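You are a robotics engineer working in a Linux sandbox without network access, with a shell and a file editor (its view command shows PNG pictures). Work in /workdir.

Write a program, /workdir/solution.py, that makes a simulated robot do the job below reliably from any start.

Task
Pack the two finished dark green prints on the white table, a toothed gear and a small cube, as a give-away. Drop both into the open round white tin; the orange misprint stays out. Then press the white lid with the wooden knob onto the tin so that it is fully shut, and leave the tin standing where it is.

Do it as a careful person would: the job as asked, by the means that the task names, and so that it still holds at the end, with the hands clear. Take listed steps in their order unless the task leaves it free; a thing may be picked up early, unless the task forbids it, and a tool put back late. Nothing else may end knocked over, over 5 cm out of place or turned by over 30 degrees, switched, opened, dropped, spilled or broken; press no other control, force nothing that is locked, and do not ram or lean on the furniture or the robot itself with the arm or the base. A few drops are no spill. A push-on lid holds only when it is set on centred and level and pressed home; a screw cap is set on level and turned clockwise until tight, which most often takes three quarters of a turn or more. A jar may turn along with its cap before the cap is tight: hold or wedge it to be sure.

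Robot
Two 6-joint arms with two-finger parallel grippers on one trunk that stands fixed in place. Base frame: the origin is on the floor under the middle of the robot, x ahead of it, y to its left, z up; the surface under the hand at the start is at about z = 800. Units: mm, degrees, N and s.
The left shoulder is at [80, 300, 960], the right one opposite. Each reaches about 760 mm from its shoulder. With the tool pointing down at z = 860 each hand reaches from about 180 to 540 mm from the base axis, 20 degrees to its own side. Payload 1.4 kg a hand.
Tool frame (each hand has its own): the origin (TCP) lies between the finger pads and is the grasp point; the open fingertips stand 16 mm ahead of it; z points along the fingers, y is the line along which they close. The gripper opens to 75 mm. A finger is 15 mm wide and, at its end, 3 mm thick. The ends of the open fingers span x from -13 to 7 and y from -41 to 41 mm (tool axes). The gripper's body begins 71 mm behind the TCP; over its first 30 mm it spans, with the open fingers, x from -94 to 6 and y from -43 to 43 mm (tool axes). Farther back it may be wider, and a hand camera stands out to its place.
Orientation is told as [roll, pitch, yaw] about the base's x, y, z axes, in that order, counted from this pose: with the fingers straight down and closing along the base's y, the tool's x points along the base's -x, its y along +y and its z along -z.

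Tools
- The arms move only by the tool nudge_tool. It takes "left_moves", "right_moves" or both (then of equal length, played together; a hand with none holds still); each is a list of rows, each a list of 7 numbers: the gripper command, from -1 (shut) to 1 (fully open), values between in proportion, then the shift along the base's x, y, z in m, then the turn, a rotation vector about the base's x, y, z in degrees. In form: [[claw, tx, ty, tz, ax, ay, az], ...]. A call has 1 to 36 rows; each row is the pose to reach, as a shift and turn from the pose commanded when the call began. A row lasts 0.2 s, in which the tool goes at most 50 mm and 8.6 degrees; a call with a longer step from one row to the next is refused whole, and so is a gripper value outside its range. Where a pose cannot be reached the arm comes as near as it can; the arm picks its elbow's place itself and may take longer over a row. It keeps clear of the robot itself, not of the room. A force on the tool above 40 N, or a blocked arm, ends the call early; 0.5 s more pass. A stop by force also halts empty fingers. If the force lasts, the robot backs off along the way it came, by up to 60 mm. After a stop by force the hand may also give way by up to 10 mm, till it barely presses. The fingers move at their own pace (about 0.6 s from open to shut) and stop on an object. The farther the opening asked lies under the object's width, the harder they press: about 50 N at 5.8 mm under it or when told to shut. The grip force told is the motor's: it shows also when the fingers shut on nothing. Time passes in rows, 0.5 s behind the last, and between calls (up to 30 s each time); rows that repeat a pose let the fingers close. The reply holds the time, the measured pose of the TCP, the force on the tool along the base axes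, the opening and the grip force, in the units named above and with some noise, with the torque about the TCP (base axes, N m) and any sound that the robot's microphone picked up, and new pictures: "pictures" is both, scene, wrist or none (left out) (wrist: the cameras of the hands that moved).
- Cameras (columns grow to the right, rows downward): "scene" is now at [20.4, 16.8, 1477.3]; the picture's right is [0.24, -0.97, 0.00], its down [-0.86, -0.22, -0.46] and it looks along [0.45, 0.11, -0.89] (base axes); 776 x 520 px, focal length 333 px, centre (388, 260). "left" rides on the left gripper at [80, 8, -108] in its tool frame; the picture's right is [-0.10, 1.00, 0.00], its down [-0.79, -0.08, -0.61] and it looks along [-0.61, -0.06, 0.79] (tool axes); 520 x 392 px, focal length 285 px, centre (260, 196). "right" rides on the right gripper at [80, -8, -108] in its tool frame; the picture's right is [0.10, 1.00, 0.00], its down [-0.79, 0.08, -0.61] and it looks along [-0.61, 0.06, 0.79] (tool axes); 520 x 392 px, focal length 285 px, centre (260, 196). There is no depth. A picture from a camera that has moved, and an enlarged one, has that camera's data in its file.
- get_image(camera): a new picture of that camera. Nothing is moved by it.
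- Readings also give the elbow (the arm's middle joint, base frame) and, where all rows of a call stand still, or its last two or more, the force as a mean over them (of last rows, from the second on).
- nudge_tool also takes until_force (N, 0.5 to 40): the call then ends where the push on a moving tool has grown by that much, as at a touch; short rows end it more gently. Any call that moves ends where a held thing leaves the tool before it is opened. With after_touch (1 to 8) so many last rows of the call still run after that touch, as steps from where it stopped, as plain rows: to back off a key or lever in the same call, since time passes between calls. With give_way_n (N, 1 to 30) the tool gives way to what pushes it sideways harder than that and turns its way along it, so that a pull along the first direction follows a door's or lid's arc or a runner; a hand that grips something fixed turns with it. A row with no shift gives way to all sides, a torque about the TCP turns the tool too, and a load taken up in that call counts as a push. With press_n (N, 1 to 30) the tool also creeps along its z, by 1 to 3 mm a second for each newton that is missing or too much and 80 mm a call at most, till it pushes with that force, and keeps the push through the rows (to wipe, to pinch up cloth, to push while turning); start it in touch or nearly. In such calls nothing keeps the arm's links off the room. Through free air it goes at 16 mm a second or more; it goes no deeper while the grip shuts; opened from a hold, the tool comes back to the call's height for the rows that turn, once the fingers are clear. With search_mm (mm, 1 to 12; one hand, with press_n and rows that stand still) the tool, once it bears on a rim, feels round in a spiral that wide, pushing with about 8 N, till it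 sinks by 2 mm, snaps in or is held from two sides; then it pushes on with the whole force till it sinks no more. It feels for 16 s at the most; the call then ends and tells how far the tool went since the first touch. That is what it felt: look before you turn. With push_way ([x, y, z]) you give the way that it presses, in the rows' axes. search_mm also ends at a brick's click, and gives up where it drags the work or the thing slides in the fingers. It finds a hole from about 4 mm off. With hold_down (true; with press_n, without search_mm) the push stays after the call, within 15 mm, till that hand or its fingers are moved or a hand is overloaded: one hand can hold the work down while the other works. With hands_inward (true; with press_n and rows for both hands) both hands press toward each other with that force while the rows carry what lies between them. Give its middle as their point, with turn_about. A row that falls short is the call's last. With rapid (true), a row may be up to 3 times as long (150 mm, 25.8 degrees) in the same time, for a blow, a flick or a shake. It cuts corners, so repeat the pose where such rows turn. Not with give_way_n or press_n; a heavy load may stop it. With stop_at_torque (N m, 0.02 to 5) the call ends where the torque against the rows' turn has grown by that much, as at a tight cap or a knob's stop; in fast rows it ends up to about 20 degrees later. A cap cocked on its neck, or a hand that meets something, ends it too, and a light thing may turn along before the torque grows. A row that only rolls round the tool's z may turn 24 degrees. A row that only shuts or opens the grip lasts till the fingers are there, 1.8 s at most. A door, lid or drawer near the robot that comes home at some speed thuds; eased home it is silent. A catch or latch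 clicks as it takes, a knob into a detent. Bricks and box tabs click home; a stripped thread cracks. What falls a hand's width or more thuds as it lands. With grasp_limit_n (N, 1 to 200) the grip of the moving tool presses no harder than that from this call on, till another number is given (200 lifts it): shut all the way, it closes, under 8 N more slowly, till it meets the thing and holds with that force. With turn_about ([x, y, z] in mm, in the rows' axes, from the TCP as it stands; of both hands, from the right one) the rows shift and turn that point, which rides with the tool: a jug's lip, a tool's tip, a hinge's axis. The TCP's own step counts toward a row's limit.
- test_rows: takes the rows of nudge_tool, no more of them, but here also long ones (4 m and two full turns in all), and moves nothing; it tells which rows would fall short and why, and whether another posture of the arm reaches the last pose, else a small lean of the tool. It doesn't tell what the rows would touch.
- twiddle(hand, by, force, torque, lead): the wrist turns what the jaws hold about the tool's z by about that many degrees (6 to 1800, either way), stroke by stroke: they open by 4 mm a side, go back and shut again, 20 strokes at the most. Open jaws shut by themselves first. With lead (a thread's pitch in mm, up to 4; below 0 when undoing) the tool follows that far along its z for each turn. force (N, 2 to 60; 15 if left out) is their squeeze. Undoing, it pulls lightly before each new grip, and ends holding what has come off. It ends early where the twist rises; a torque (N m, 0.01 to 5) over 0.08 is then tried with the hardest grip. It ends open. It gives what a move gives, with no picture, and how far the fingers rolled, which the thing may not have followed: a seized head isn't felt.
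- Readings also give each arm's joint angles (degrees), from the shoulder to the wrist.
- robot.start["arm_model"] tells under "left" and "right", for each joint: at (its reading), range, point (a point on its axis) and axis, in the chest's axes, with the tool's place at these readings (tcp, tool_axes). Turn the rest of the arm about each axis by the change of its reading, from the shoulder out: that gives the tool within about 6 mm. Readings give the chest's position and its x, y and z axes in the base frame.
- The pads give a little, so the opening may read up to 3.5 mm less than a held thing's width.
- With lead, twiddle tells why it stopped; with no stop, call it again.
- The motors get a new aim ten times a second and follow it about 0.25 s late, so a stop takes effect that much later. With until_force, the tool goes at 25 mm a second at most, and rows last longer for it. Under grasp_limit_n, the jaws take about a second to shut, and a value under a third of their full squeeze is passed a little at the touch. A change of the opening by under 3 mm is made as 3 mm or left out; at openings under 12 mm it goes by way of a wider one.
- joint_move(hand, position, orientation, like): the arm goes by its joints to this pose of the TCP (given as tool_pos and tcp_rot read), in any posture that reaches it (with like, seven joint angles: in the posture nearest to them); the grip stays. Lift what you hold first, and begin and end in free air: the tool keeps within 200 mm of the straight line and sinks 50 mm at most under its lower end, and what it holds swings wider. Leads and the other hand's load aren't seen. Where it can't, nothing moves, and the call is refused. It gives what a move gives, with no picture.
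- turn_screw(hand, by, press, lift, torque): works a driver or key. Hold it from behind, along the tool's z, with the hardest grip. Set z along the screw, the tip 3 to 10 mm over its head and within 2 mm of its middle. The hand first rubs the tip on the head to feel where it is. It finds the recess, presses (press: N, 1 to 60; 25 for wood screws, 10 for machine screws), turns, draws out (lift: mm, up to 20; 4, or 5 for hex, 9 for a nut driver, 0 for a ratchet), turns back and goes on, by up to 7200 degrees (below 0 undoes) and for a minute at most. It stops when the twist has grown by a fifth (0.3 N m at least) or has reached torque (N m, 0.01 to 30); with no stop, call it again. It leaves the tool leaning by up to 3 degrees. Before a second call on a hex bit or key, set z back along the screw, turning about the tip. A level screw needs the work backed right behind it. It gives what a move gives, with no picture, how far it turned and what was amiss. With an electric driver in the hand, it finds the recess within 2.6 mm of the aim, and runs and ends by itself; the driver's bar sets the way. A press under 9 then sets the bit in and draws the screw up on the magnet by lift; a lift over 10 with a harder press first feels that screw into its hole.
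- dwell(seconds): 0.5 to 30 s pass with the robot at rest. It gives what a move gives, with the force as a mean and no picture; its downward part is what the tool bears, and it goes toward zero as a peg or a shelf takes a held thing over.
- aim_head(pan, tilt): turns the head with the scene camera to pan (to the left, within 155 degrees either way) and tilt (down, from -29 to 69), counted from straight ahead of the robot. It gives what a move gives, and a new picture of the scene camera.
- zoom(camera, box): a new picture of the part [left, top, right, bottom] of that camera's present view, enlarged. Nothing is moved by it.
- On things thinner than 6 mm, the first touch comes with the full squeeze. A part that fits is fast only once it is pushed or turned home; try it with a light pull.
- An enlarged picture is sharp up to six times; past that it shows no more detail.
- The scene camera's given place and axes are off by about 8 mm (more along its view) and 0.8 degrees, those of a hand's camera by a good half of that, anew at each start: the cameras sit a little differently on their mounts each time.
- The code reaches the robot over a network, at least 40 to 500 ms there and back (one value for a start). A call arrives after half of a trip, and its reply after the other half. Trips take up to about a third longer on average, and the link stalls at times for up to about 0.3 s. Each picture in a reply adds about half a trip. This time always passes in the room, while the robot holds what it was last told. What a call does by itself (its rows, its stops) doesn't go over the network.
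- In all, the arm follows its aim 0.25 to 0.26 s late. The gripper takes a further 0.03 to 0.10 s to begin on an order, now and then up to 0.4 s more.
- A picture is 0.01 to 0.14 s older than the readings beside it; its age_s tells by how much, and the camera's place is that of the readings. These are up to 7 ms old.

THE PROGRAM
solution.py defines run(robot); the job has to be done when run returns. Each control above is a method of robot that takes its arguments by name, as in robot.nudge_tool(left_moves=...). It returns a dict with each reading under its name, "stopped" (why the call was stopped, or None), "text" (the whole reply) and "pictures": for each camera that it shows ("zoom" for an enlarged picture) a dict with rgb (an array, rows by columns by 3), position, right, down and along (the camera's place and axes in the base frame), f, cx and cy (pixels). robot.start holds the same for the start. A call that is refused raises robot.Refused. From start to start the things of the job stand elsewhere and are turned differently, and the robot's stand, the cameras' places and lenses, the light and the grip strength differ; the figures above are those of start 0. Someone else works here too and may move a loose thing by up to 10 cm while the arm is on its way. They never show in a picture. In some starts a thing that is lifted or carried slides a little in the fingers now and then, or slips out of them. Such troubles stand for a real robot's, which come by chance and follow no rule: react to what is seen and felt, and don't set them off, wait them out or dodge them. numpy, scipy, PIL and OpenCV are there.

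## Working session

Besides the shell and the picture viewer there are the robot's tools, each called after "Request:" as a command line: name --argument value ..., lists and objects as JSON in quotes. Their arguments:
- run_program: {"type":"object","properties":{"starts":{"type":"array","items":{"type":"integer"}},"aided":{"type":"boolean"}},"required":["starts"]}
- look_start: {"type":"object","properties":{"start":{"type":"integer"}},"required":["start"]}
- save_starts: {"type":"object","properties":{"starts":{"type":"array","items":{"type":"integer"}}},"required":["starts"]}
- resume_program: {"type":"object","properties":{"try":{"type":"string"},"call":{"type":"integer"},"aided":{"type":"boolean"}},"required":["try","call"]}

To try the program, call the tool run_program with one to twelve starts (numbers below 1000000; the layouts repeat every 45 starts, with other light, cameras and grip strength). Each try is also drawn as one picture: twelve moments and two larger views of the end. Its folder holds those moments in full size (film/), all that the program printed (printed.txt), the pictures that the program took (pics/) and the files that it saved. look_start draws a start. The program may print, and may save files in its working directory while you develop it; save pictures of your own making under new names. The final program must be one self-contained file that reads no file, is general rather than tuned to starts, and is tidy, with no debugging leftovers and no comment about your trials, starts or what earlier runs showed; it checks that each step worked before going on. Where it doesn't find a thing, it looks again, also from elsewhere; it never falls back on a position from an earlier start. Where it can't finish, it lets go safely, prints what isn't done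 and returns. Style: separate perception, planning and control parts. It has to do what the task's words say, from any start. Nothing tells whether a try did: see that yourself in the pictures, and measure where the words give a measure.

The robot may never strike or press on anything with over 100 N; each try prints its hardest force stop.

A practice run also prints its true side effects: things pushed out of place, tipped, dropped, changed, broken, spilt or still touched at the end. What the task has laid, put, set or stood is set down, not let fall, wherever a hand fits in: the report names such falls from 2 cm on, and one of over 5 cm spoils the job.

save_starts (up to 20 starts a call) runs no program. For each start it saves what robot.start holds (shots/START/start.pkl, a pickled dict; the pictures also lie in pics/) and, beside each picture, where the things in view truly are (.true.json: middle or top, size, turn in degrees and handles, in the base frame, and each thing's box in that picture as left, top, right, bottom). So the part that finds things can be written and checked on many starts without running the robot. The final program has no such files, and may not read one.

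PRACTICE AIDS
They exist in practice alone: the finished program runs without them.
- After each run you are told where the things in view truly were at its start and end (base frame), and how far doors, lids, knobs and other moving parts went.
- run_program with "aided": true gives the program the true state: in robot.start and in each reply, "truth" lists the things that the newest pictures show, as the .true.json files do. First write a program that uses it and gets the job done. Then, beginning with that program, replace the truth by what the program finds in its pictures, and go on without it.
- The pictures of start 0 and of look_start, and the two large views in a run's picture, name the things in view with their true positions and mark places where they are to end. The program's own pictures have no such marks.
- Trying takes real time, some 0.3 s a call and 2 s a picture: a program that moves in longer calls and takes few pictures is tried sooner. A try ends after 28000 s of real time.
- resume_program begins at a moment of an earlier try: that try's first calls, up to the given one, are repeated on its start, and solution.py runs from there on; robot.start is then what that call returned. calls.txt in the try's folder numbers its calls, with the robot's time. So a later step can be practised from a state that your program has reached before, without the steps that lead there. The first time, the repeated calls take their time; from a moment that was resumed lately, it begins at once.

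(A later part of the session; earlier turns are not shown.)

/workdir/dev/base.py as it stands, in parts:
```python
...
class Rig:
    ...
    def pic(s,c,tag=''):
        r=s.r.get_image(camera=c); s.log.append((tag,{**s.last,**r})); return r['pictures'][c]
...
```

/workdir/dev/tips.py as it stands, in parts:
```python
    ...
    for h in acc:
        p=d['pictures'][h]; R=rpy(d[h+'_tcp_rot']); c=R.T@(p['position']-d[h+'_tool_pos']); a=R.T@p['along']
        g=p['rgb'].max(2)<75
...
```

View /workdir/dev/a.png

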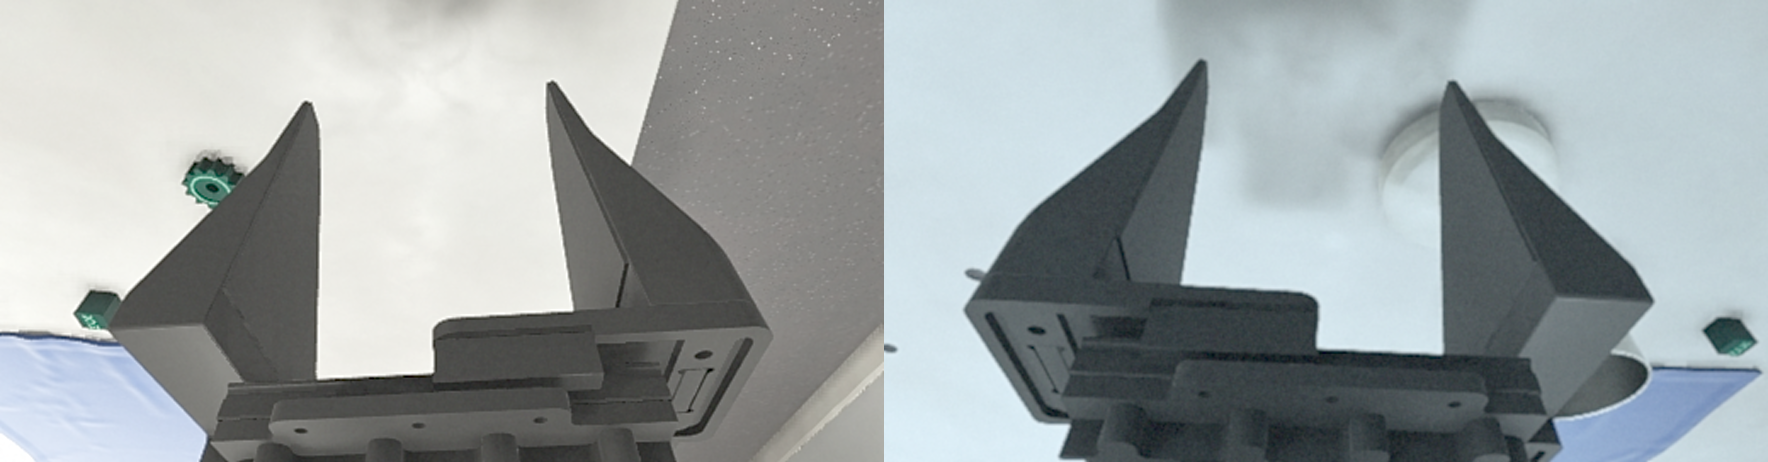

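```bash
cd /workdir; mkdir -p src; cat > src/a_geometry.py <<'E'
"""Pack the green gear and cube into the round tin and press its lid on.

Units are mm, degrees and N, in the robot's base frame. The head camera maps
the table. Each reach is then guided by the camera of the hand that makes it,
which places things relative to the fingers and so cancels the arm's errors.
"""
from dataclasses import dataclass
from itertools import product

import cv2
import numpy as np
from scipy.ndimage import gaussian_filter1d, map_coordinates
from scipy.spatial.transform import Rotation

# =============================================================================
# Geometry
# =============================================================================

UP = np.array([0.0, 0.0, 1.0])
TOOL_DOWN = np.diag([-1.0, 1.0, -1.0])

TABLE_Z = 800.0
WORK_AREA = ((220.0, 800.0), (-430.0, 480.0))

TIN_RADIUS, TIN_HEIGHT = 45.0, 60.0
LID_RADIUS, LID_OVERLAP = 48.0, 14.0
KNOB_RADIUS, KNOB_Z = 10.6, 38.0

MAX_OPENING = 75.0
FINGERTIP_Z = 16.0


def turn(vector):
    """Rotation matrix of a rotation vector in degrees."""
    return Rotation.from_rotvec(np.asarray(vector, float), degrees=True).as_matrix()


def turn_vector(matrix):
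    return Rotation.from_matrix(matrix).as_rotvec(degrees=True)


def turn_onto(a, b):
    """The smallest rotation that takes the unit vector a to b."""
    return Rotation.align_vectors([b], [a])[0].as_matrix()


def angle_between(a, b):
    return np.degrees(np.arccos(np.clip(a @ b, -1.0, 1.0)))


def level_distance(a, b):
    return float(np.hypot(a[0] - b[0], a[1] - b[1]))


class Pose:
    """A position and an orientation."""

    def __init__(self, position=(0.0, 0.0, 0.0), axes=np.eye(3)):
        self.position = np.array(position, float)
        self.axes = np.array(axes, float)

    def __matmul__(self, other):
        return Pose(self.apply(other.position), self.axes @ other.axes)

    @property
    def axis(self):
        return self.axes[:, 2]

    def apply(self, points):
        return np.asarray(points, float) @ self.axes.T + self.position

    def inverse(self):
        return Pose(-self.position @ self.axes, self.axes.T)

    def shifted(self, shift):
        return Pose(self.position + shift, self.axes)

    def stepped(self, step):
        """This pose after a step: three shifts and a turn about its origin."""
        return Pose(self.position + step[:3], turn(step[3:]) @ self.axes)

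    def step_to(self, other):
        return np.concatenate([other.position - self.position,
                               turn_vector(other.axes @ self.axes.T)])


def lathe(*profile, count=72):
    """Points on a round body with the given (radius, height) profile."""
    angles = np.linspace(0, 2 * np.pi, count, endpoint=False)
    return np.array([(r * np.cos(a), r * np.sin(a), z) for r, z in profile for a in angles])


def finger_section(side, opening, back):
    """The corners of a finger's cross-section so far behind its tip, in tool axes."""
    return [(x, side * (opening / 2 + thickness), FINGERTIP_Z - back)
            for x in (7.0, -5.0 - 0.8 * back) for thickness in (0.0, 3.0 + 0.27 * back)]


E
cat > src/b_perception.py <<'E'
# =============================================================================
# Perception
# =============================================================================

@dataclass
class Part:
    """A convex piece of a thing, and how its outline shows in a picture."""
    points: np.ndarray
    samples: int
    channel: str = "grey"
    outward: int = 0        # sign of the channel's step across the outline; 0: either


def chamfered_block(half_width, height, chamfer):
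    half = np.array([half_width, half_width, height / 2])
    return np.array([np.array(signs) * (half - chamfer * (1 - np.eye(3)[face])) + UP * height / 2
                     for signs in product((-1, 1), repeat=3) for face in range(3)])


TIN_RIM = Part(lathe((TIN_RADIUS - 0.3, TIN_HEIGHT)), 70)
TIN_BODY = Part(lathe((TIN_RADIUS, 0), (TIN_RADIUS, TIN_HEIGHT)), 110)
LID_BODY = Part(lathe((LID_RADIUS, 0), (47.3, 13.5), (46, 16.5), (43, 19), (6, 26)), 130)
LID_KNOB = Part(lathe((8, 34), (10, 36), (KNOB_RADIUS, KNOB_Z), (10.2, 40.5), (8.6, 42.6),
                      (5, 44), count=36), 36, "wood", -1)
SHAPES = {
    "tin": [TIN_RIM, TIN_BODY],
    "lid": [LID_BODY, LID_KNOB],
    "gear": [Part(lathe((16.1, 0), (16.1, 10), count=36), 60, "blob", -1)],
    "cube": [Part(chamfered_block(10.5, 20, 1.2), 60, "blob", -1)],
}


class View:
    """A white-balanced picture with its pinhole camera."""

    def __init__(self, picture, mount=Pose()):
        axes = np.column_stack([picture[key] for key in ("right", "down", "along")])
        self.camera = Pose(picture["position"], Rotation.from_matrix(axes).as_matrix()) @ mount
        self.f = picture["f"]
        self.centre = np.array([picture["cx"], picture["cy"]])
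        rgb = cv2.GaussianBlur(picture["rgb"].astype(np.float32), (0, 0), 0.7)
        self.size = np.array(rgb.shape[1::-1])
        whiteness = rgb.min(axis=2)
        self.colour = rgb / (np.median(rgb[whiteness >= np.percentile(whiteness, 70)], axis=0) + 1)
        red, _, blue = cv2.split(self.colour)
        self.channels = {"grey": np.log(self.colour.mean(axis=2) + 0.1),
                         "wood": (red - blue) / (red + blue + 0.1)}
        self.hidden = np.zeros(whiteness.shape, np.uint8)

    def project(self, points):
        local = (np.asarray(points) - self.camera.position) @ self.camera.axes
        return self.centre + self.f * local[..., :2] / np.maximum(local[..., 2:], 1.0)

    def ray(self, pixel):
        direction = self.camera.axes @ [*((pixel - self.centre) / self.f), 1.0]
        return direction / np.linalg.norm(direction)

    def at_height(self, pixel, z):
        ray = self.ray(pixel)
        return self.camera.position + ray * (z - self.camera.position[2]) / min(ray[2], -1e-3)

    def scale(self, point):
        """Pixels per mm at a point."""
        return self.f / max((point - self.camera.position) @ self.camera.axis, 1.0)

    def sample(self, image, pixels, order=1):
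        return map_coordinates(image, [pixels[..., 1] - 0.5, pixels[..., 0] - 0.5],
                               order=order, mode="nearest")

    def shows(self, pixels):
        inside = ((pixels > 2) & (pixels < self.size - 2)).all(axis=-1)
        return inside & (self.sample(self.hidden, pixels, order=0) == 0)

    def cover(self, points, margin=0.0):
        """Mask of the convex body with these points, grown by a margin in mm."""
        mask = np.zeros_like(self.hidden)
        hull = cv2.convexHull(np.clip(self.project(points), -5000, 5000).astype(np.int32))
        cv2.fillConvexPoly(mask, hull, 1)
        width = int(min(2 * margin * self.scale(points.mean(axis=0)), 60))
        if width > 0:
            cv2.polylines(mask, [hull], True, 1, width)
        return mask

    def hide(self, points, margin=1.5):
        self.hidden |= self.cover(points, margin)

    def hide_gripper(self, tool, opening):
        for side in (-1, 1):
            self.hide(tool.apply(finger_section(side, opening, 0) + finger_section(side, opening, 75)))
        self.hide(tool.apply(list(product((6, -94), (-70, 70), (-58, -90)))))


# --- Fitting a known shape to the edges in a picture --------------------------

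@dataclass
class Sighting:
    """A fitted thing: its pose (origin in the middle of its foot) and how well it fits."""
    kind: str
    pose: Pose
    support: float          # share of the visible outline that lies on edges
    visible: float          # share of the outline that is in sight


def outline(view, part, pose):
    """Evenly spaced points on a part's outline, and its outward normals in the picture."""
    points = pose.apply(part.points)
    order = cv2.convexHull(view.project(points).astype(np.float32), returnPoints=False)[:, 0]
    points = points[np.append(order, order[0])]
    sides = np.diff(view.project(points), axis=0)
    lengths = np.linalg.norm(sides, axis=1) + 1e-9
    run = np.concatenate([[0], np.cumsum(lengths)])
    stations = (np.arange(part.samples) + 0.5) * run[-1] / part.samples
    side = np.searchsorted(run, stations) - 1
    share = ((stations - run[side]) / lengths[side])[:, None]
    normals = sides[side, ::-1] * [1, -1] / lengths[side, None]
    return points[side] * (1 - share) + points[side + 1] * share, normals


def edges_across(view, part, pixels, normals, reach, keep=4):
    """Offsets and weights (0 to 1) of the strongest edges along each normal."""
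    offsets = np.arange(-reach - 2, reach + 2.01, 0.5)
    across = pixels[:, None] + normals[:, None] * offsets[:, None]
    along = normals[:, None, ::-1] * [1, -1]
    image = view.channels[part.channel]
    profile = np.mean([view.sample(image, across + along * k) for k in (-2, -1, 0, 1, 2)], axis=0)
    slope = 2 * gaussian_filter1d(profile, 1.5, axis=1, order=1, mode="nearest")
    slope = np.abs(slope) if part.outward == 0 else slope * part.outward
    before, here, after = slope[:, :-2], slope[:, 1:-1], slope[:, 2:]
    peaks = np.where((here > before) & (here >= after) & view.shows(across[:, 1:-1]),
                     np.maximum(here, 0), 0)
    best = np.argsort(-peaks, axis=1)[:, :keep]
    fine = 0.25 * (before - after) / np.minimum(before - 2 * here + after, -1e-9)
    strength = np.take_along_axis(peaks, best, axis=1)
    position = np.take_along_axis(offsets[1:-1] + np.clip(fine, -0.5, 0.5), best, axis=1)
    return position, strength ** 1.5 / (strength ** 1.5 + 0.014 ** 1.5)


def edge_constraints(view, shape, pose, reach):
    """For each visible outline point: how it moves with a step of the pose, and edges near it."""
    moves, offsets, weights = [], [], []
    for part in shape:
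        points, normals = outline(view, part, pose)
        seen = view.shows(view.project(points))
        points, normals = points[seen], normals[seen]
        pixels = view.project(points)
        arms = np.radians(points - pose.position)
        steps = list(np.eye(3)) + [np.cross(axis, arms) for axis in np.eye(3)]
        moves.append(np.column_stack([((view.project(points + 0.01 * step) - pixels) * normals)
                                      .sum(axis=1) / 0.01 for step in steps]))
        found = edges_across(view, part, pixels, normals, reach)
        offsets.append(found[0])
        weights.append(found[1])
    return np.vstack(moves), np.vstack(offsets), np.vstack(weights)


def best_step(moves, offsets, weights, drift, tolerance):
    """The step that lays most of an outline on edges, by random sampling and reweighting.

    Steps are counted in standard deviations of the prior, from which the pose
    has already drifted by `drift`. Returns the step and each point's match.
    """
    rng = np.random.default_rng(0)
    count, prior = len(moves), np.eye(6) * tolerance ** 2

    def match(steps):
        misses = offsets - (steps @ moves.T)[..., None]
        return weights * np.exp(-0.5 * (misses / tolerance) ** 2)

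    def merit(steps):
        return match(steps).max(axis=-1).sum(axis=-1) - 0.5 * ((steps + drift) ** 2).sum(axis=-1)

    def solve(rows, targets, trust):
        weighted = np.swapaxes(rows * trust[..., None], -1, -2)
        return np.linalg.solve(weighted @ rows + prior,
                               weighted @ targets[..., None] - (prior @ drift)[:, None])[..., 0]

    chances = (weights ** 3).ravel() + 1e-9
    picks = rng.choice(chances.size, (800, 6), p=chances / chances.sum())
    steps = solve(moves[picks // weights.shape[1]], offsets.ravel()[picks], np.ones(picks.shape))
    steps = np.vstack([steps[np.argsort(-merit(steps))[:24]], np.zeros(6)])
    for _ in range(8):
        matches = match(steps)
        steps = solve(moves[None], offsets[np.arange(count), matches.argmax(axis=-1)],
                      matches.max(axis=-1))
    step = steps[np.argmax(merit(steps))]
    return step, match(step).max(axis=-1)


def fit(view, kind, prior, spread, start=None, reach=5.0, shape=None):
    """Fit a shape's outline to the picture.

    `spread` is the uncertainty of the prior pose (three shifts, three turns);
    edges are sought up to `reach` mm from the outline at the start pose.
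    """
    shape, pose = shape or SHAPES[kind], start or prior
    spread = np.asarray(spread, float)
    scale = view.scale(pose.position)
    tolerance = max(0.8, 0.35 * scale)
    for millimetres, slack in ((reach, 2.0), (reach / 2, 1.4), (1.5, 1.0)):
        moves, offsets, weights = edge_constraints(view, shape, pose,
                                                   int(np.clip(millimetres * scale, 3, 60)))
        if len(moves) < 15:
            return Sighting(kind, pose, 0.0, 0.0)
        step, matches = best_step(moves * spread, offsets, weights,
                                  prior.step_to(pose) / spread, slack * tolerance)
        pose = pose.stepped(step * spread)
    return Sighting(kind, pose, float(matches.mean()),
                    len(moves) / sum(part.samples for part in shape))


def best_of(sightings):
    return max(sightings, key=lambda seen: seen.support * np.sqrt(seen.visible), default=None)


# --- Colour blobs ---------------------------------------------------------------

@dataclass
class Blob:
    mask: np.ndarray
    pixel: np.ndarray
    area: int


def blobs(view, mask):
    mask = cv2.morphologyEx((mask & (view.hidden == 0)).astype(np.uint8), cv2.MORPH_CLOSE,
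                            np.ones((3, 3), np.uint8))
    count, labels, stats, centres = cv2.connectedComponentsWithStats(mask)
    largest = 1 + np.argsort(-stats[1:, cv2.CC_STAT_AREA])[:30]
    return [Blob(labels == k, centres[k] + 0.5, stats[k, cv2.CC_STAT_AREA]) for k in largest]


def green_blobs(view):
    red, green, blue = cv2.split(view.colour)
    return blobs(view, ((green - red) / (green + red + 0.1) > 0.14) & (blue < 1.08 * green))


def wood_blobs(view):
    red, green, _ = cv2.split(view.colour)
    return blobs(view, (view.channels["wood"] > 0.17) & (green > 0.5 * red) & (green < 0.92 * red))


def orange_blobs(view):
    red, green, _ = cv2.split(view.colour)
    return blobs(view, (view.channels["wood"] > 0.35) & (green < 0.48 * red))


def placed_blobs(view, found, z, areas):
    """The blobs with a plausible area (mm squared) if they lie at height z, with their places."""
    places = [(blob, view.at_height(blob.pixel, z)) for blob in found]
    return [(blob, place) for blob, place in places
            if areas[0] < blob.area / view.scale(place) ** 2 < areas[1]]


def in_work_area(place):
    return all(low < value < high for value, (low, high) in zip(place, WORK_AREA))


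# --- The things -----------------------------------------------------------------

def fit_print(view, blob, kind, prior, spread):
    """Fit a gear or a cube to the convex silhouette of a green blob."""
    brightness = view.colour[..., 0]
    window = np.ones((9, 9), np.uint8)
    dark = brightness < (cv2.dilate(brightness, window) + cv2.erode(brightness, window)) / 2
    near = cv2.dilate(blob.mask.astype(np.uint8), np.ones((5, 5), np.uint8)) > 0
    silhouette = np.zeros(brightness.shape, np.float32)
    corners = cv2.convexHull(cv2.findNonZero((blob.mask | near & dark).astype(np.uint8)))
    view.channels["blob"] = cv2.fillConvexPoly(silhouette, corners, 1.0)

    middle = SHAPES[kind][0].points.mean(axis=0)
    moments = cv2.moments(silhouette)
    pixel = np.array([moments["m10"], moments["m01"]]) / moments["m00"] + 0.5
    place = view.at_height(pixel, prior.position[2] + middle[2]) - prior.axes @ middle
    starts = [Pose(place, prior.axes @ turn(UP * yaw))
              for yaw in ((-30, 0, 30) if kind == "cube" else (0,))]
    return best_of([fit(view, kind, Pose(prior.position, start.axes), spread, start, reach=4.0)
                    for start in starts])


def fit_lid(view, knob, prior, spread):
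    """Fit the lid, starting from the blob of its knob."""
    eye, ray = view.camera.position, view.ray(knob.pixel)
    distance = np.linalg.norm(view.at_height(knob.pixel, prior.apply(UP * KNOB_Z)[2]) - eye)
    starts = [Pose(eye + ray * (distance + k * spread[2]) - prior.axis * KNOB_Z, prior.axes)
              for k in ((-2, 0, 2) if spread[2] > 3 else (0,))]
    return best_of([fit(view, "lid", prior, spread, start, reach=6.0) for start in starts])


def rim_places(view, pose, shifts, count):
    """The few shifts of the tin's pose that best lay its rim on edges with a dark inside."""
    grey = cv2.GaussianBlur(view.channels["grey"], (0, 0), 1.5 * view.scale(pose.position))
    slope_v, slope_u = np.gradient(grey * view.scale(pose.position))
    points, normals = outline(view, TIN_RIM, pose)
    points, normals = points[::2], normals[::2]
    pixels = view.project(points + shifts[:, None])
    rise = (view.sample(slope_u, pixels, order=0) * normals[:, 0]
            + view.sample(slope_v, pixels, order=0) * normals[:, 1])
    merit = (np.clip(rise, 0, 0.06) * view.shows(pixels)).sum(axis=1)
    places = []
    for _ in range(count):
        best = shifts[np.argmax(merit)]
        places.append(pose.shifted(best))
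        merit[np.linalg.norm(shifts - best, axis=1) < 14] = -1
    return places


def grid(xs, ys, zs=(0.0,)):
    return np.stack(np.meshgrid(xs, ys, zs), axis=-1).reshape(-1, 3)


def fit_tin(view, prior, spread):
    """Find the tin within about three standard deviations of its prior pose."""
    around = np.arange(-3, 3.01, 0.2) * spread[0]
    shifts = grid(around, around, (-1.5 * spread[2], 0.0, 1.5 * spread[2]))
    return best_of([fit(view, "tin", prior, spread, start)
                    for start in rim_places(view, prior, shifts, 3)])


def camera_mount(picture, tool, opening):
    """The correction to a hand camera's told pose that lays the fingertips on their image."""
    view = View(picture)
    shape = [Part(np.array(finger_section(side, opening, 0) + finger_section(side, opening, 45))
                  - UP * FINGERTIP_Z, 90, "grey", 1) for side in (-1, 1)]
    view.hide(tool.apply(list(product((25, -80), (-80, 80), (-20, -60)))), margin=0.0)
    tips = tool @ Pose(UP * FINGERTIP_Z)
    seen = fit(view, "fingers", tips, [4, 4, 4, 0.5, 0.5, 0.5], reach=12.0, shape=shape)
    return view.camera.inverse() @ tips @ seen.pose.inverse() @ view.camera, seen.support


E
cat > dev/lib.py <<'E'
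import sys,json,pickle,glob,os,time
exec(open('/workdir/src/a_geometry.py').read()+open('/workdir/src/b_perception.py').read())
np.set_printoptions(suppress=True,precision=2,linewidth=170)
def toolpose(r,h): return Pose(r[h+'_tool_pos'],Rotation.from_euler('xyz',r[h+'_tcp_rot'],degrees=True).as_matrix()@TOOL_DOWN)
def draw(pic,view,shape,pose,im=None,k=2,col=(255,0,0)):
    if im is None:
        im=cv2.resize(pic['rgb'],None,fx=k,fy=k,interpolation=cv2.INTER_CUBIC)
        hid=cv2.resize(view.hidden,None,fx=k,fy=k,interpolation=cv2.INTER_NEAREST)>0
        im[hid,2]=np.minimum(im[hid,2].astype(int)+50,255)
    for part in shape:
        P,n=outline(view,part,pose)
        for u in view.project(P): cv2.circle(im,tuple(int(x) for x in np.clip(u*k,-9999,9999)),1,col,-1)
    return im
E
cat > dev/t_fing.py <<'E'
exec(open('dev/lib.py').read())
A={'left':[],'right':[]}; res=[]
for s in range(60):
    d=pickle.load(open(f'shots/{s}/start.pkl','rb'))
    for h in A:
        m,sup=camera_mount(d['pictures'][h],toolpose(d,h),75.)
        A[h].append([*Pose().step_to(m),sup])
        if s==3:
            v=View(d['pictures'][h],m); t=toolpose(d,h); v.hide_gripper(t,75)
            shape=[Part(np.array(finger_section(side,75,0)+finger_section(side,75,45)),90) for side in(-1,1)]
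            res.append(draw(d['pictures'][h],v,shape,t)[200:])
for h in A:
    a=np.array(A[h]); print(h,np.median(a,0),a.std(0),np.sort(a[:,6])[:8])
cv2.imwrite('dev/a.png',np.hstack(res)[:,:,::-1])
E
time python3 dev/t_fing.py
```

```text
left [ 0.  0.  0.  0.  0. -0.  0.] [0.72 0.38 0.45 0.04 0.01 0.04 0.1 ] [0. 0. 0. 0. 0. 0. 0. 0.]
right [ 0.  0.  0. -0. -0.  0.  0.] [1.4  1.4  1.27 0.04 0.01 0.06 0.16] [0. 0. 0. 0. 0. 0. 0. 0.]
real	0m3.039s
user	0m2.638s
sys	0m0.438s
```

View /workdir/dev/a.png

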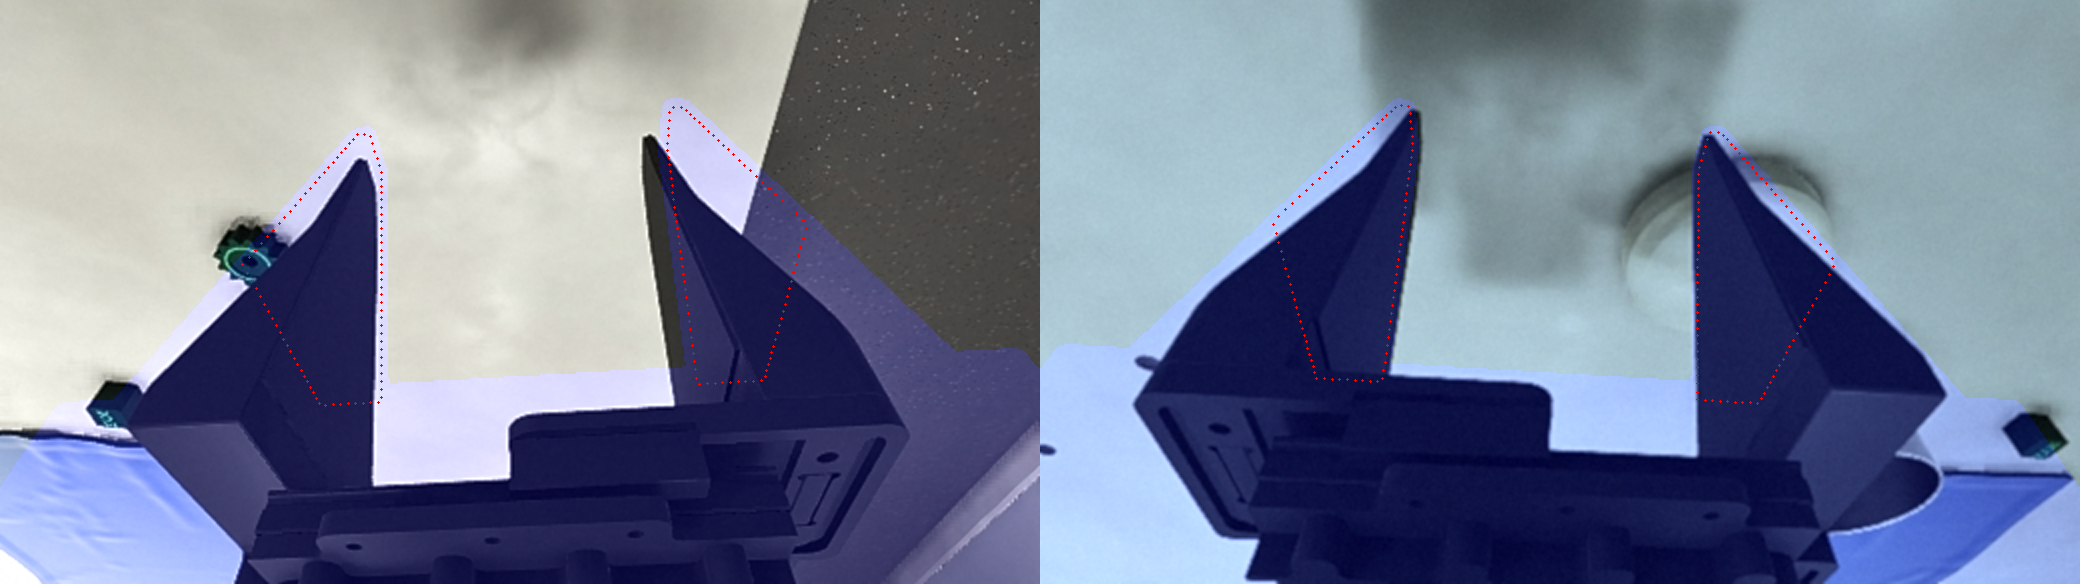

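```bash
cd /workdir; cat >> dev/lib.py <<'E'
def tune(cases,make,theta,sig,rounds=4,reach=4.0,first=None):
    """cases: [view, prior, spread, pose]"""
    theta=np.array(theta,float); th0=theta.copy(); sig=np.array(sig,float)
    for it in range(rounds):
        H=np.diag(1/sig**2); g=-(theta-th0)/sig**2; sups=[]
        shape=make(theta)
        for c in cases:
            view,prior,spread,pose=c[:4]; spread=np.array(spread,float)
            s=fit(view,'x',prior,spread,pose,reach=(first if first and it==0 else reach),shape=shape); c[3]=pose=s.pose; sups.append(s.support)
            if s.support<0.25: continue
            sc=view.scale(pose.position); tol=max(.8,.35*sc)*1.5
            mv,off,w=edge_constraints(view,shape,pose,int(max(3,2*sc)))
            m=w*np.exp(-.5*(off/tol)**2); k=m.argmax(1); r=off[np.arange(len(k)),k]; m=m.max(1)/tol**2
            B=[]
            for j in range(len(theta)):
                t=theta.copy(); t[j]+=.02; col=[]
                for a,b in zip(shape,make(t)):
                    P,n=outline(view,a,pose); uv=view.project(P); ok=view.shows(uv)
                    col.append(((view.project(outline(view,b,pose)[0])-uv)*n).sum(1)[ok]/.02)
                B.append(np.concatenate(col))
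            B=np.clip(np.array(B).T,-50*sc,50*sc); A=mv*spread; dr=prior.step_to(pose)/spread
            Haa=A.T@(A*m[:,None])+np.eye(6); Hab=A.T@(B*m[:,None]); ga=A.T@(m*r)-dr
            K=np.linalg.solve(Haa,Hab); H+=B.T@(B*m[:,None])-Hab.T@K; g+=B.T@(m*r)-K.T@ga
        theta+=np.linalg.solve(H,g)
        print(it,theta,'+-',np.sqrt(np.diag(np.linalg.inv(H))),'sup',np.percentile(sups,[0,10,50,90]))
    return theta
E
cat > dev/t_fing.py <<'E'
exec(open('dev/lib.py').read())
def make(t):
    xf,xb,t0,t1,xb1,zt=t
    return [Part(np.array([(x,side*(37.5+th),z) for z,xs,tt in ((zt,(xf,xb),t0),(-22,(xf,xb1),t1)) for x in xs for th in(0,tt)]),60,'grey',1) for side in(-1,1)]
cases=[]
for s in range(60):
    d=pickle.load(open(f'shots/{s}/start.pkl','rb'))
    for h in('left','right'):
        if s in (30,37) and h=='left': continue
        v=View(d['pictures'][h]); tp=toolpose(d,h)@Pose(UP*16)
        cases.append([v,tp,[3.5,3.5,3.5,.5,.5,.5],tp,h])
tune(cases,make,[7,-5,2,6,-23,0],[.3,2,2,3,5,.3],rounds=5,first=12)
for h in('left','right'):
    a=np.array([Pose().step_to(c[1].inverse()@c[3]) for c in cases if c[4]==h]); print(h,a.mean(0),a.std(0),abs(a).max(0))
E
time python3 dev/t_fing.py
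```

```text
0 [  7.06  -4.37   2.25   6.18 -22.59   0.22] +- [0.21 0.24 0.04 0.03 0.22 0.06] sup [0.56 0.62 0.64 0.66]
1 [  6.88  -4.38   2.33   6.33 -22.6    0.33] +- [0.06 0.13 0.04 0.03 0.   0.06] sup [0.57 0.62 0.65 0.67]
2 [  7.02  -4.13   2.39   6.44 -22.32   0.43] +- [0.21 0.23 0.04 0.03 0.21 0.06] sup [0.58 0.63 0.65 0.67]
3 [  6.85  -4.21   2.43   6.52 -22.4    0.51] +- [0.08 0.14 0.04 0.03 0.05 0.05] sup [0.57 0.63 0.65 0.68]
4 [  6.74  -4.28   2.45   6.58 -22.47   0.58] +- [0.09 0.14 0.04 0.03 0.05 0.05] sup [0.58 0.62 0.65 0.68]
left [ 0.16  0.3  -2.43 -0.04  0.02  0.03] [3.58 2.7  4.4  0.24 0.1  0.24] [11.06  7.11 11.37  0.57  0.23  0.66]
right [-0.12  0.36 -2.34 -0.    0.    0.06] [3.62 2.74 4.   0.2  0.09 0.18] [ 8.86  7.12 11.65  0.53  0.26  0.46]
real	0m27.532s
user	0m48.514s
sys	0m3.763s
```

```bash
cd /workdir; python3 - <<'E'
import re
s=open('src/a_geometry.py').read()
s=s.replace("""    return [(x, side * (opening / 2 + thickness), FINGERTIP_Z - back)
            for x in (7.0, -5.0 - 0.8 * back) for thickness in (0.0, 3.0 + 0.27 * back)]
""","""    thickness = 3.0 + 0.1 * back + 0.0023 * back ** 2
    return [(x, side * (opening / 2 + y), FINGERTIP_Z - back)
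            for x in (7.0, -5.0 - 0.8 * back) for y in (0.0, thickness)]
""")
open('src/a_geometry.py','w').write(s)
s=open('src/b_perception.py').read()
i=s.index("def camera_mount")
s=s[:i]+'''def camera_mount(picture, tool, opening):
    """The correction to a hand camera's told pose that lays the fingertips on their image.

    Returns None where the fingertips do not stand out from their background.
    """
    view = View(picture)
    shape = [Part(np.array([(x, side * (opening / 2 + y), z - FINGERTIP_Z)
                            for z, back, thickness in FINGER_END
                            for x in (6.8, back) for y in (0.0, thickness)]), 60, "grey", 1)
             for side in (-1, 1)]
    tips = tool @ Pose(UP * FINGERTIP_Z)
    seen = fit(view, "fingers", tips, [4, 4, 4, 0.5, 0.5, 0.5], reach=14.0, shape=shape)
    if seen.support < 0.5:
        return None
    return view.camera.inverse() @ tips @ seen.pose.inverse() @ view.camera


'''
s=s.replace('''    "cube": [Part(chamfered_block(10.5, 20, 1.2), 60, "blob", -1)],
}
''','''    "cube": [Part(chamfered_block(10.5, 20, 1.2), 60, "blob", -1)],
}
FINGER_END = ((14.2, -4.3, 2.45), (-8.4, -22.5, 6.6))    # z, x of the far edge, thickness
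''')
s+='''# --- The whole table ------------------------------------------------------------

ON_TABLE = (6, 6, 5, 1, 1, 1)
ANY_YAW = (8, 8, 3, 1, 1, 30)


def on_table(view, seen):
    """A sighting slid along its line of sight until it stands upright on the table."""
    place = view.at_height(view.project(seen.pose.position), TABLE_Z)
    upright = turn_onto(seen.pose.axis, UP) @ seen.pose.axes
    return Sighting(seen.kind, Pose(place, upright), seen.support, seen.visible)


def find_tin(view):
    (x0, x1), (y0, y1) = WORK_AREA
    middle = Pose(((x0 + x1) / 2, (y0 + y1) / 2, TABLE_Z))
    shifts = grid(np.arange(x0, x1, 4), np.arange(y0, y1, 4), [TABLE_Z]) - middle.position
    seen = best_of([fit(view, "tin", place, ON_TABLE) for place in rim_places(view, middle, shifts, 6)])
    return on_table(view, seen) if seen.support > 0.5 and seen.visible > 0.5 else None


def find_lid(view):
    knobs = placed_blobs(view, wood_blobs(view), TABLE_Z + KNOB_Z, (120, 900))
    seen = best_of([fit_lid(view, knob, Pose(place - UP * KNOB_Z), ON_TABLE)
                    for knob, place in knobs if in_work_area(place)])
    return on_table(view, seen) if seen and seen.support > 0.35 else None


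def green_places(view):
    """Where there is something green on the table, of about a print's size."""
    found = placed_blobs(view, green_blobs(view), TABLE_Z + 10, (25, 1600))
    return [place for _, place in found if in_work_area(place)]


def identify_print(view, place):
    """Tell whether the green thing at a place is the gear or the cube, and how it lies."""
    found = placed_blobs(view, green_blobs(view), TABLE_Z + 10, (25, 1600))
    found = [blob for blob, at in found if level_distance(at, place) < 25]
    if not found:
        return None
    prior = Pose((*place[:2], TABLE_Z))
    seen = best_of([fit_print(view, found[0], kind, prior, ANY_YAW) for kind in ("gear", "cube")])
    return on_table(view, seen) if seen.support > 0.25 else None


def find_clutter(view):
    """Misprints and the cloth's hem, as upright cylinders: x, y, radius, top."""
    clutter = [(*place[:2], 17.0, TABLE_Z + 16)
               for _, place in placed_blobs(view, orange_blobs(view), TABLE_Z + 8, (60, 1500))]
    red, green, blue = cv2.split(view.colour)
    cloth = blobs(view, (view.channels["wood"] < -0.15) & (blue > 1.2 * green) & (blue > 0.2))
    for blob, place in placed_blobs(view, cloth, TABLE_Z, (3000, np.inf)):
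        hem = max(cv2.findContours(blob.mask.astype(np.uint8), cv2.RETR_EXTERNAL,
                                   cv2.CHAIN_APPROX_NONE)[0], key=len)[:, 0]
        clutter += [(*view.at_height(pixel, TABLE_Z + 3)[:2], 3.0, TABLE_Z + 6)
                    for pixel in hem[::max(1, int(14 * view.scale(place)))]]
    return [thing for thing in clutter if in_work_area(thing)]


'''
open('src/b_perception.py','w').write(s)
E
cat > dev/t_scene.py <<'E'
exec(open('dev/lib.py').read())
for s in range(60):
    p=pickle.load(open(f'shots/{s}/start.pkl','rb'))['pictures']['scene']
    T={t['name']:np.array(t['centre']) for t in json.load(open(f'shots/{s}/pics/000_scene.true.json'))['things']}
    t0=time.time(); v=View(p); tin=find_tin(v); lid=find_lid(v); g=green_places(v); cl=find_clutter(v)
    f=lambda x,n: 'NONE' if x is None else f'{np.round(x.pose.position[:2]-T[n][:2]).astype(int)} {x.support:.2f}'
    print(s,'tin',f(tin,'gift tin'),'lid',f(lid,'lid'),'green',len(g),[int(min([level_distance(x,T[n]) for x in g]+[999])) for n in('printed gear','test block')],'or',sum(c[2]>10 for c in cl),len(cl),end=' | ' if s%2==0 else '\n')
E
time python3 dev/t_scene.py
```

```text
0 tin [-1 -2] 0.84 lid [-1 -4] 0.65 green 2 [4, 3] or 1 51 | 1 tin [-13  12] 0.70 lid [-12  19] 0.56 green 2 [13, 17] or 1 50
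2 tin [9 8] 0.84 lid [ 7 -1] 0.61 green 2 [8, 17] or 1 40 | 3 tin [14  0] 0.66 lid [16  0] 0.64 green 2 [12, 19] or 1 36
4 tin [-15   4] 0.82 lid [-18   4] 0.61 green 2 [18, 13] or 1 30 | 5 tin [4 3] 0.75 lid [6 1] 0.64 green 2 [3, 14] or 1 41
6 tin [-13  -9] 0.80 lid [-13  -7] 0.60 green 2 [19, 15] or 1 34 | 7 tin [14 20] 0.84 lid [13 18] 0.62 green 2 [24, 31] or 0 36
8 tin [-19   0] 0.64 lid [-14  -2] 0.67 green 2 [24, 23] or 1 49 | 9 tin [-4  3] 0.79 lid [-3  5] 0.63 green 2 [7, 3] or 1 35
10 tin [11 -3] 0.80 lid [ 6 -3] 0.64 green 2 [11, 17] or 1 39 | 11 tin [ 8 12] 0.86 lid [5 8] 0.64 green 2 [13, 18] or 0 45
12 tin [-1 -3] 0.86 lid [ -3 -10] 0.62 green 2 [0, 7] or 0 37 | 13 tin [2 5] 0.89 lid [3 2] 0.68 green 2 [5, 9] or 1 19
14 tin [-15  -2] 0.63 lid [-7 -6] 0.57 green 2 [15, 15] or 1 50 | 15 tin [1 0] 0.81 lid [ 3 -3] 0.59 green 2 [3, 2] or 1 56
16 tin [7 0] 0.70 lid [7 0] 0.66 green 2 [3, 11] or 1 42 | 17 tin [11 11] 0.87 lid [6 5] 0.60 green 2 [17, 19] or 1 42
18 tin [6 6] 0.81 lid [8 2] 0.67 green 2 [14, 10] or 1 42 | 19 tin [  9 -11] 0.86 lid [  9 -10] 0.66 green 2 [12, 13] or 1 42
20 tin [  3 -13] 0.90 lid [  2 -16] 0.62 green 2 [10, 10] or 1 33 | 21 tin [10  0] 0.84 lid [11 -4] 0.53 green 2 [10, 16] or 0 38
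22 tin [-11 -17] 0.82 lid [-12 -14] 0.63 green 2 [28, 20] or 1 47 | 23 tin [11  2] 0.74 lid [9 1] 0.72 green 2 [8, 13] or 1 45
24 tin [ 8 -2] 0.85 lid [7 2] 0.67 green 2 [6, 9] or 1 45 | 25 tin [5 1] 0.81 lid [2 3] 0.55 green 2 [2, 7] or 1 38
26 tin [4 2] 0.87 lid [3 1] 0.57 green 2 [2, 6] or 1 16 | 27 tin [-13  -6] 0.89 lid [-14  -5] 0.66 green 2 [21, 16] or 1 53
28 tin [2 6] 0.79 lid [3 4] 0.69 green 2 [5, 7] or 0 46 | 29 tin [12 -3] 0.89 lid [15 -6] 0.62 green 2 [10, 18] or 1 1
30 tin [18 -7] 0.84 lid [18 -3] 0.62 green 2 [19, 21] or 1 41 | 31 tin [-2 -3] 0.85 lid [ 0 -5] 0.66 green 2 [5, 3] or 1 37
32 tin [ 309 -272] 0.52 lid [ 7 13] 0.53 green 2 [11, 14] or 1 43 | 33 tin [-7 -2] 0.83 lid [-5 -2] 0.65 green 2 [10, 5] or 1 46
34 tin [ 442 -236] 0.57 lid [ 4 18] 0.57 green 2 [12, 13] or 1 45 | 35 tin [ 9 13] 0.83 lid [11 13] 0.59 green 2 [15, 19] or 1 32
36 tin [-2 -4] 0.84 lid [-3 -2] 0.67 green 2 [7, 4] or 1 47 | 37 tin [15 -4] 0.84 lid [12 -7] 0.62 green 2 [16, 21] or 1 38
38 tin [-4 11] 0.76 lid [-7  8] 0.65 green 2 [14, 13] or 1 49 | 39 tin [15 -9] 0.82 lid [ 18 -11] 0.58 green 2 [12, 17] or 1 41
40 tin [-8 -1] 0.85 lid [-7 -2] 0.64 green 2 [10, 7] or 1 51 | 41 tin [ -5 -11] 0.77 lid [ -4 -12] 0.63 green 2 [15, 13] or 1 41
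42 tin [-7 12] 0.82 lid [-8 16] 0.65 green 2 [13, 13] or 1 45 | 43 tin [30 12] 0.76 lid [24  2] 0.60 green 2 [21, 34] or 0 35
44 tin [-9 -4] 0.84 lid [-12  -5] 0.61 green 2 [12, 9] or 1 37 | 45 tin [12 12] 0.80 lid [8 6] 0.68 green 2 [26, 27] or 1 42
46 tin [8 4] 0.87 lid [4 2] 0.62 green 2 [8, 14] or 1 41 | 47 tin [ 1 11] 0.82 lid [ 0 12] 0.60 green 2 [9, 12] or 1 46
48 tin [32 -5] 0.77 lid [30 -5] 0.66 green 2 [26, 34] or 1 44 | 49 tin [-14   9] 0.82 lid [-17  12] 0.56 green 2 [18, 16] or 1 28
50 tin [4 4] 0.80 lid [0 4] 0.66 green 2 [4, 11] or 1 44 | 51 tin [-11  13] 0.77 lid [-9 16] 0.63 green 2 [18, 17] or 1 35
52 tin [3 1] 0.85 lid [1 1] 0.61 green 2 [2, 7] or 0 37 | 53 tin [-3 -9] 0.75 lid [-1 -9] 0.66 green 2 [10, 7] or 1 48
54 tin [-1  5] 0.85 lid [-3  8] 0.56 green 2 [2, 5] or 1 40 | 55 tin [ 4 12] 0.87 lid [10 11] 0.69 green 2 [13, 16] or 1 47
56 tin [ -7 -17] 0.79 lid [ -5 -12] 0.59 green 2 [25, 27] or 0 49 | 57 tin [-8  4] 0.84 lid [-8  0] 0.64 green 2 [11, 4] or 0 32
58 tin [-11 -21] 0.91 lid [ -5 -22] 0.62 green 2 [27, 21] or 1 34 | 59 tin [-18   1] 0.58 lid [-11  -3] 0.60 green 2 [17, 17] or 1 40
real	0m47.287s
user	1m21.275s
sys	0m2.048s
```

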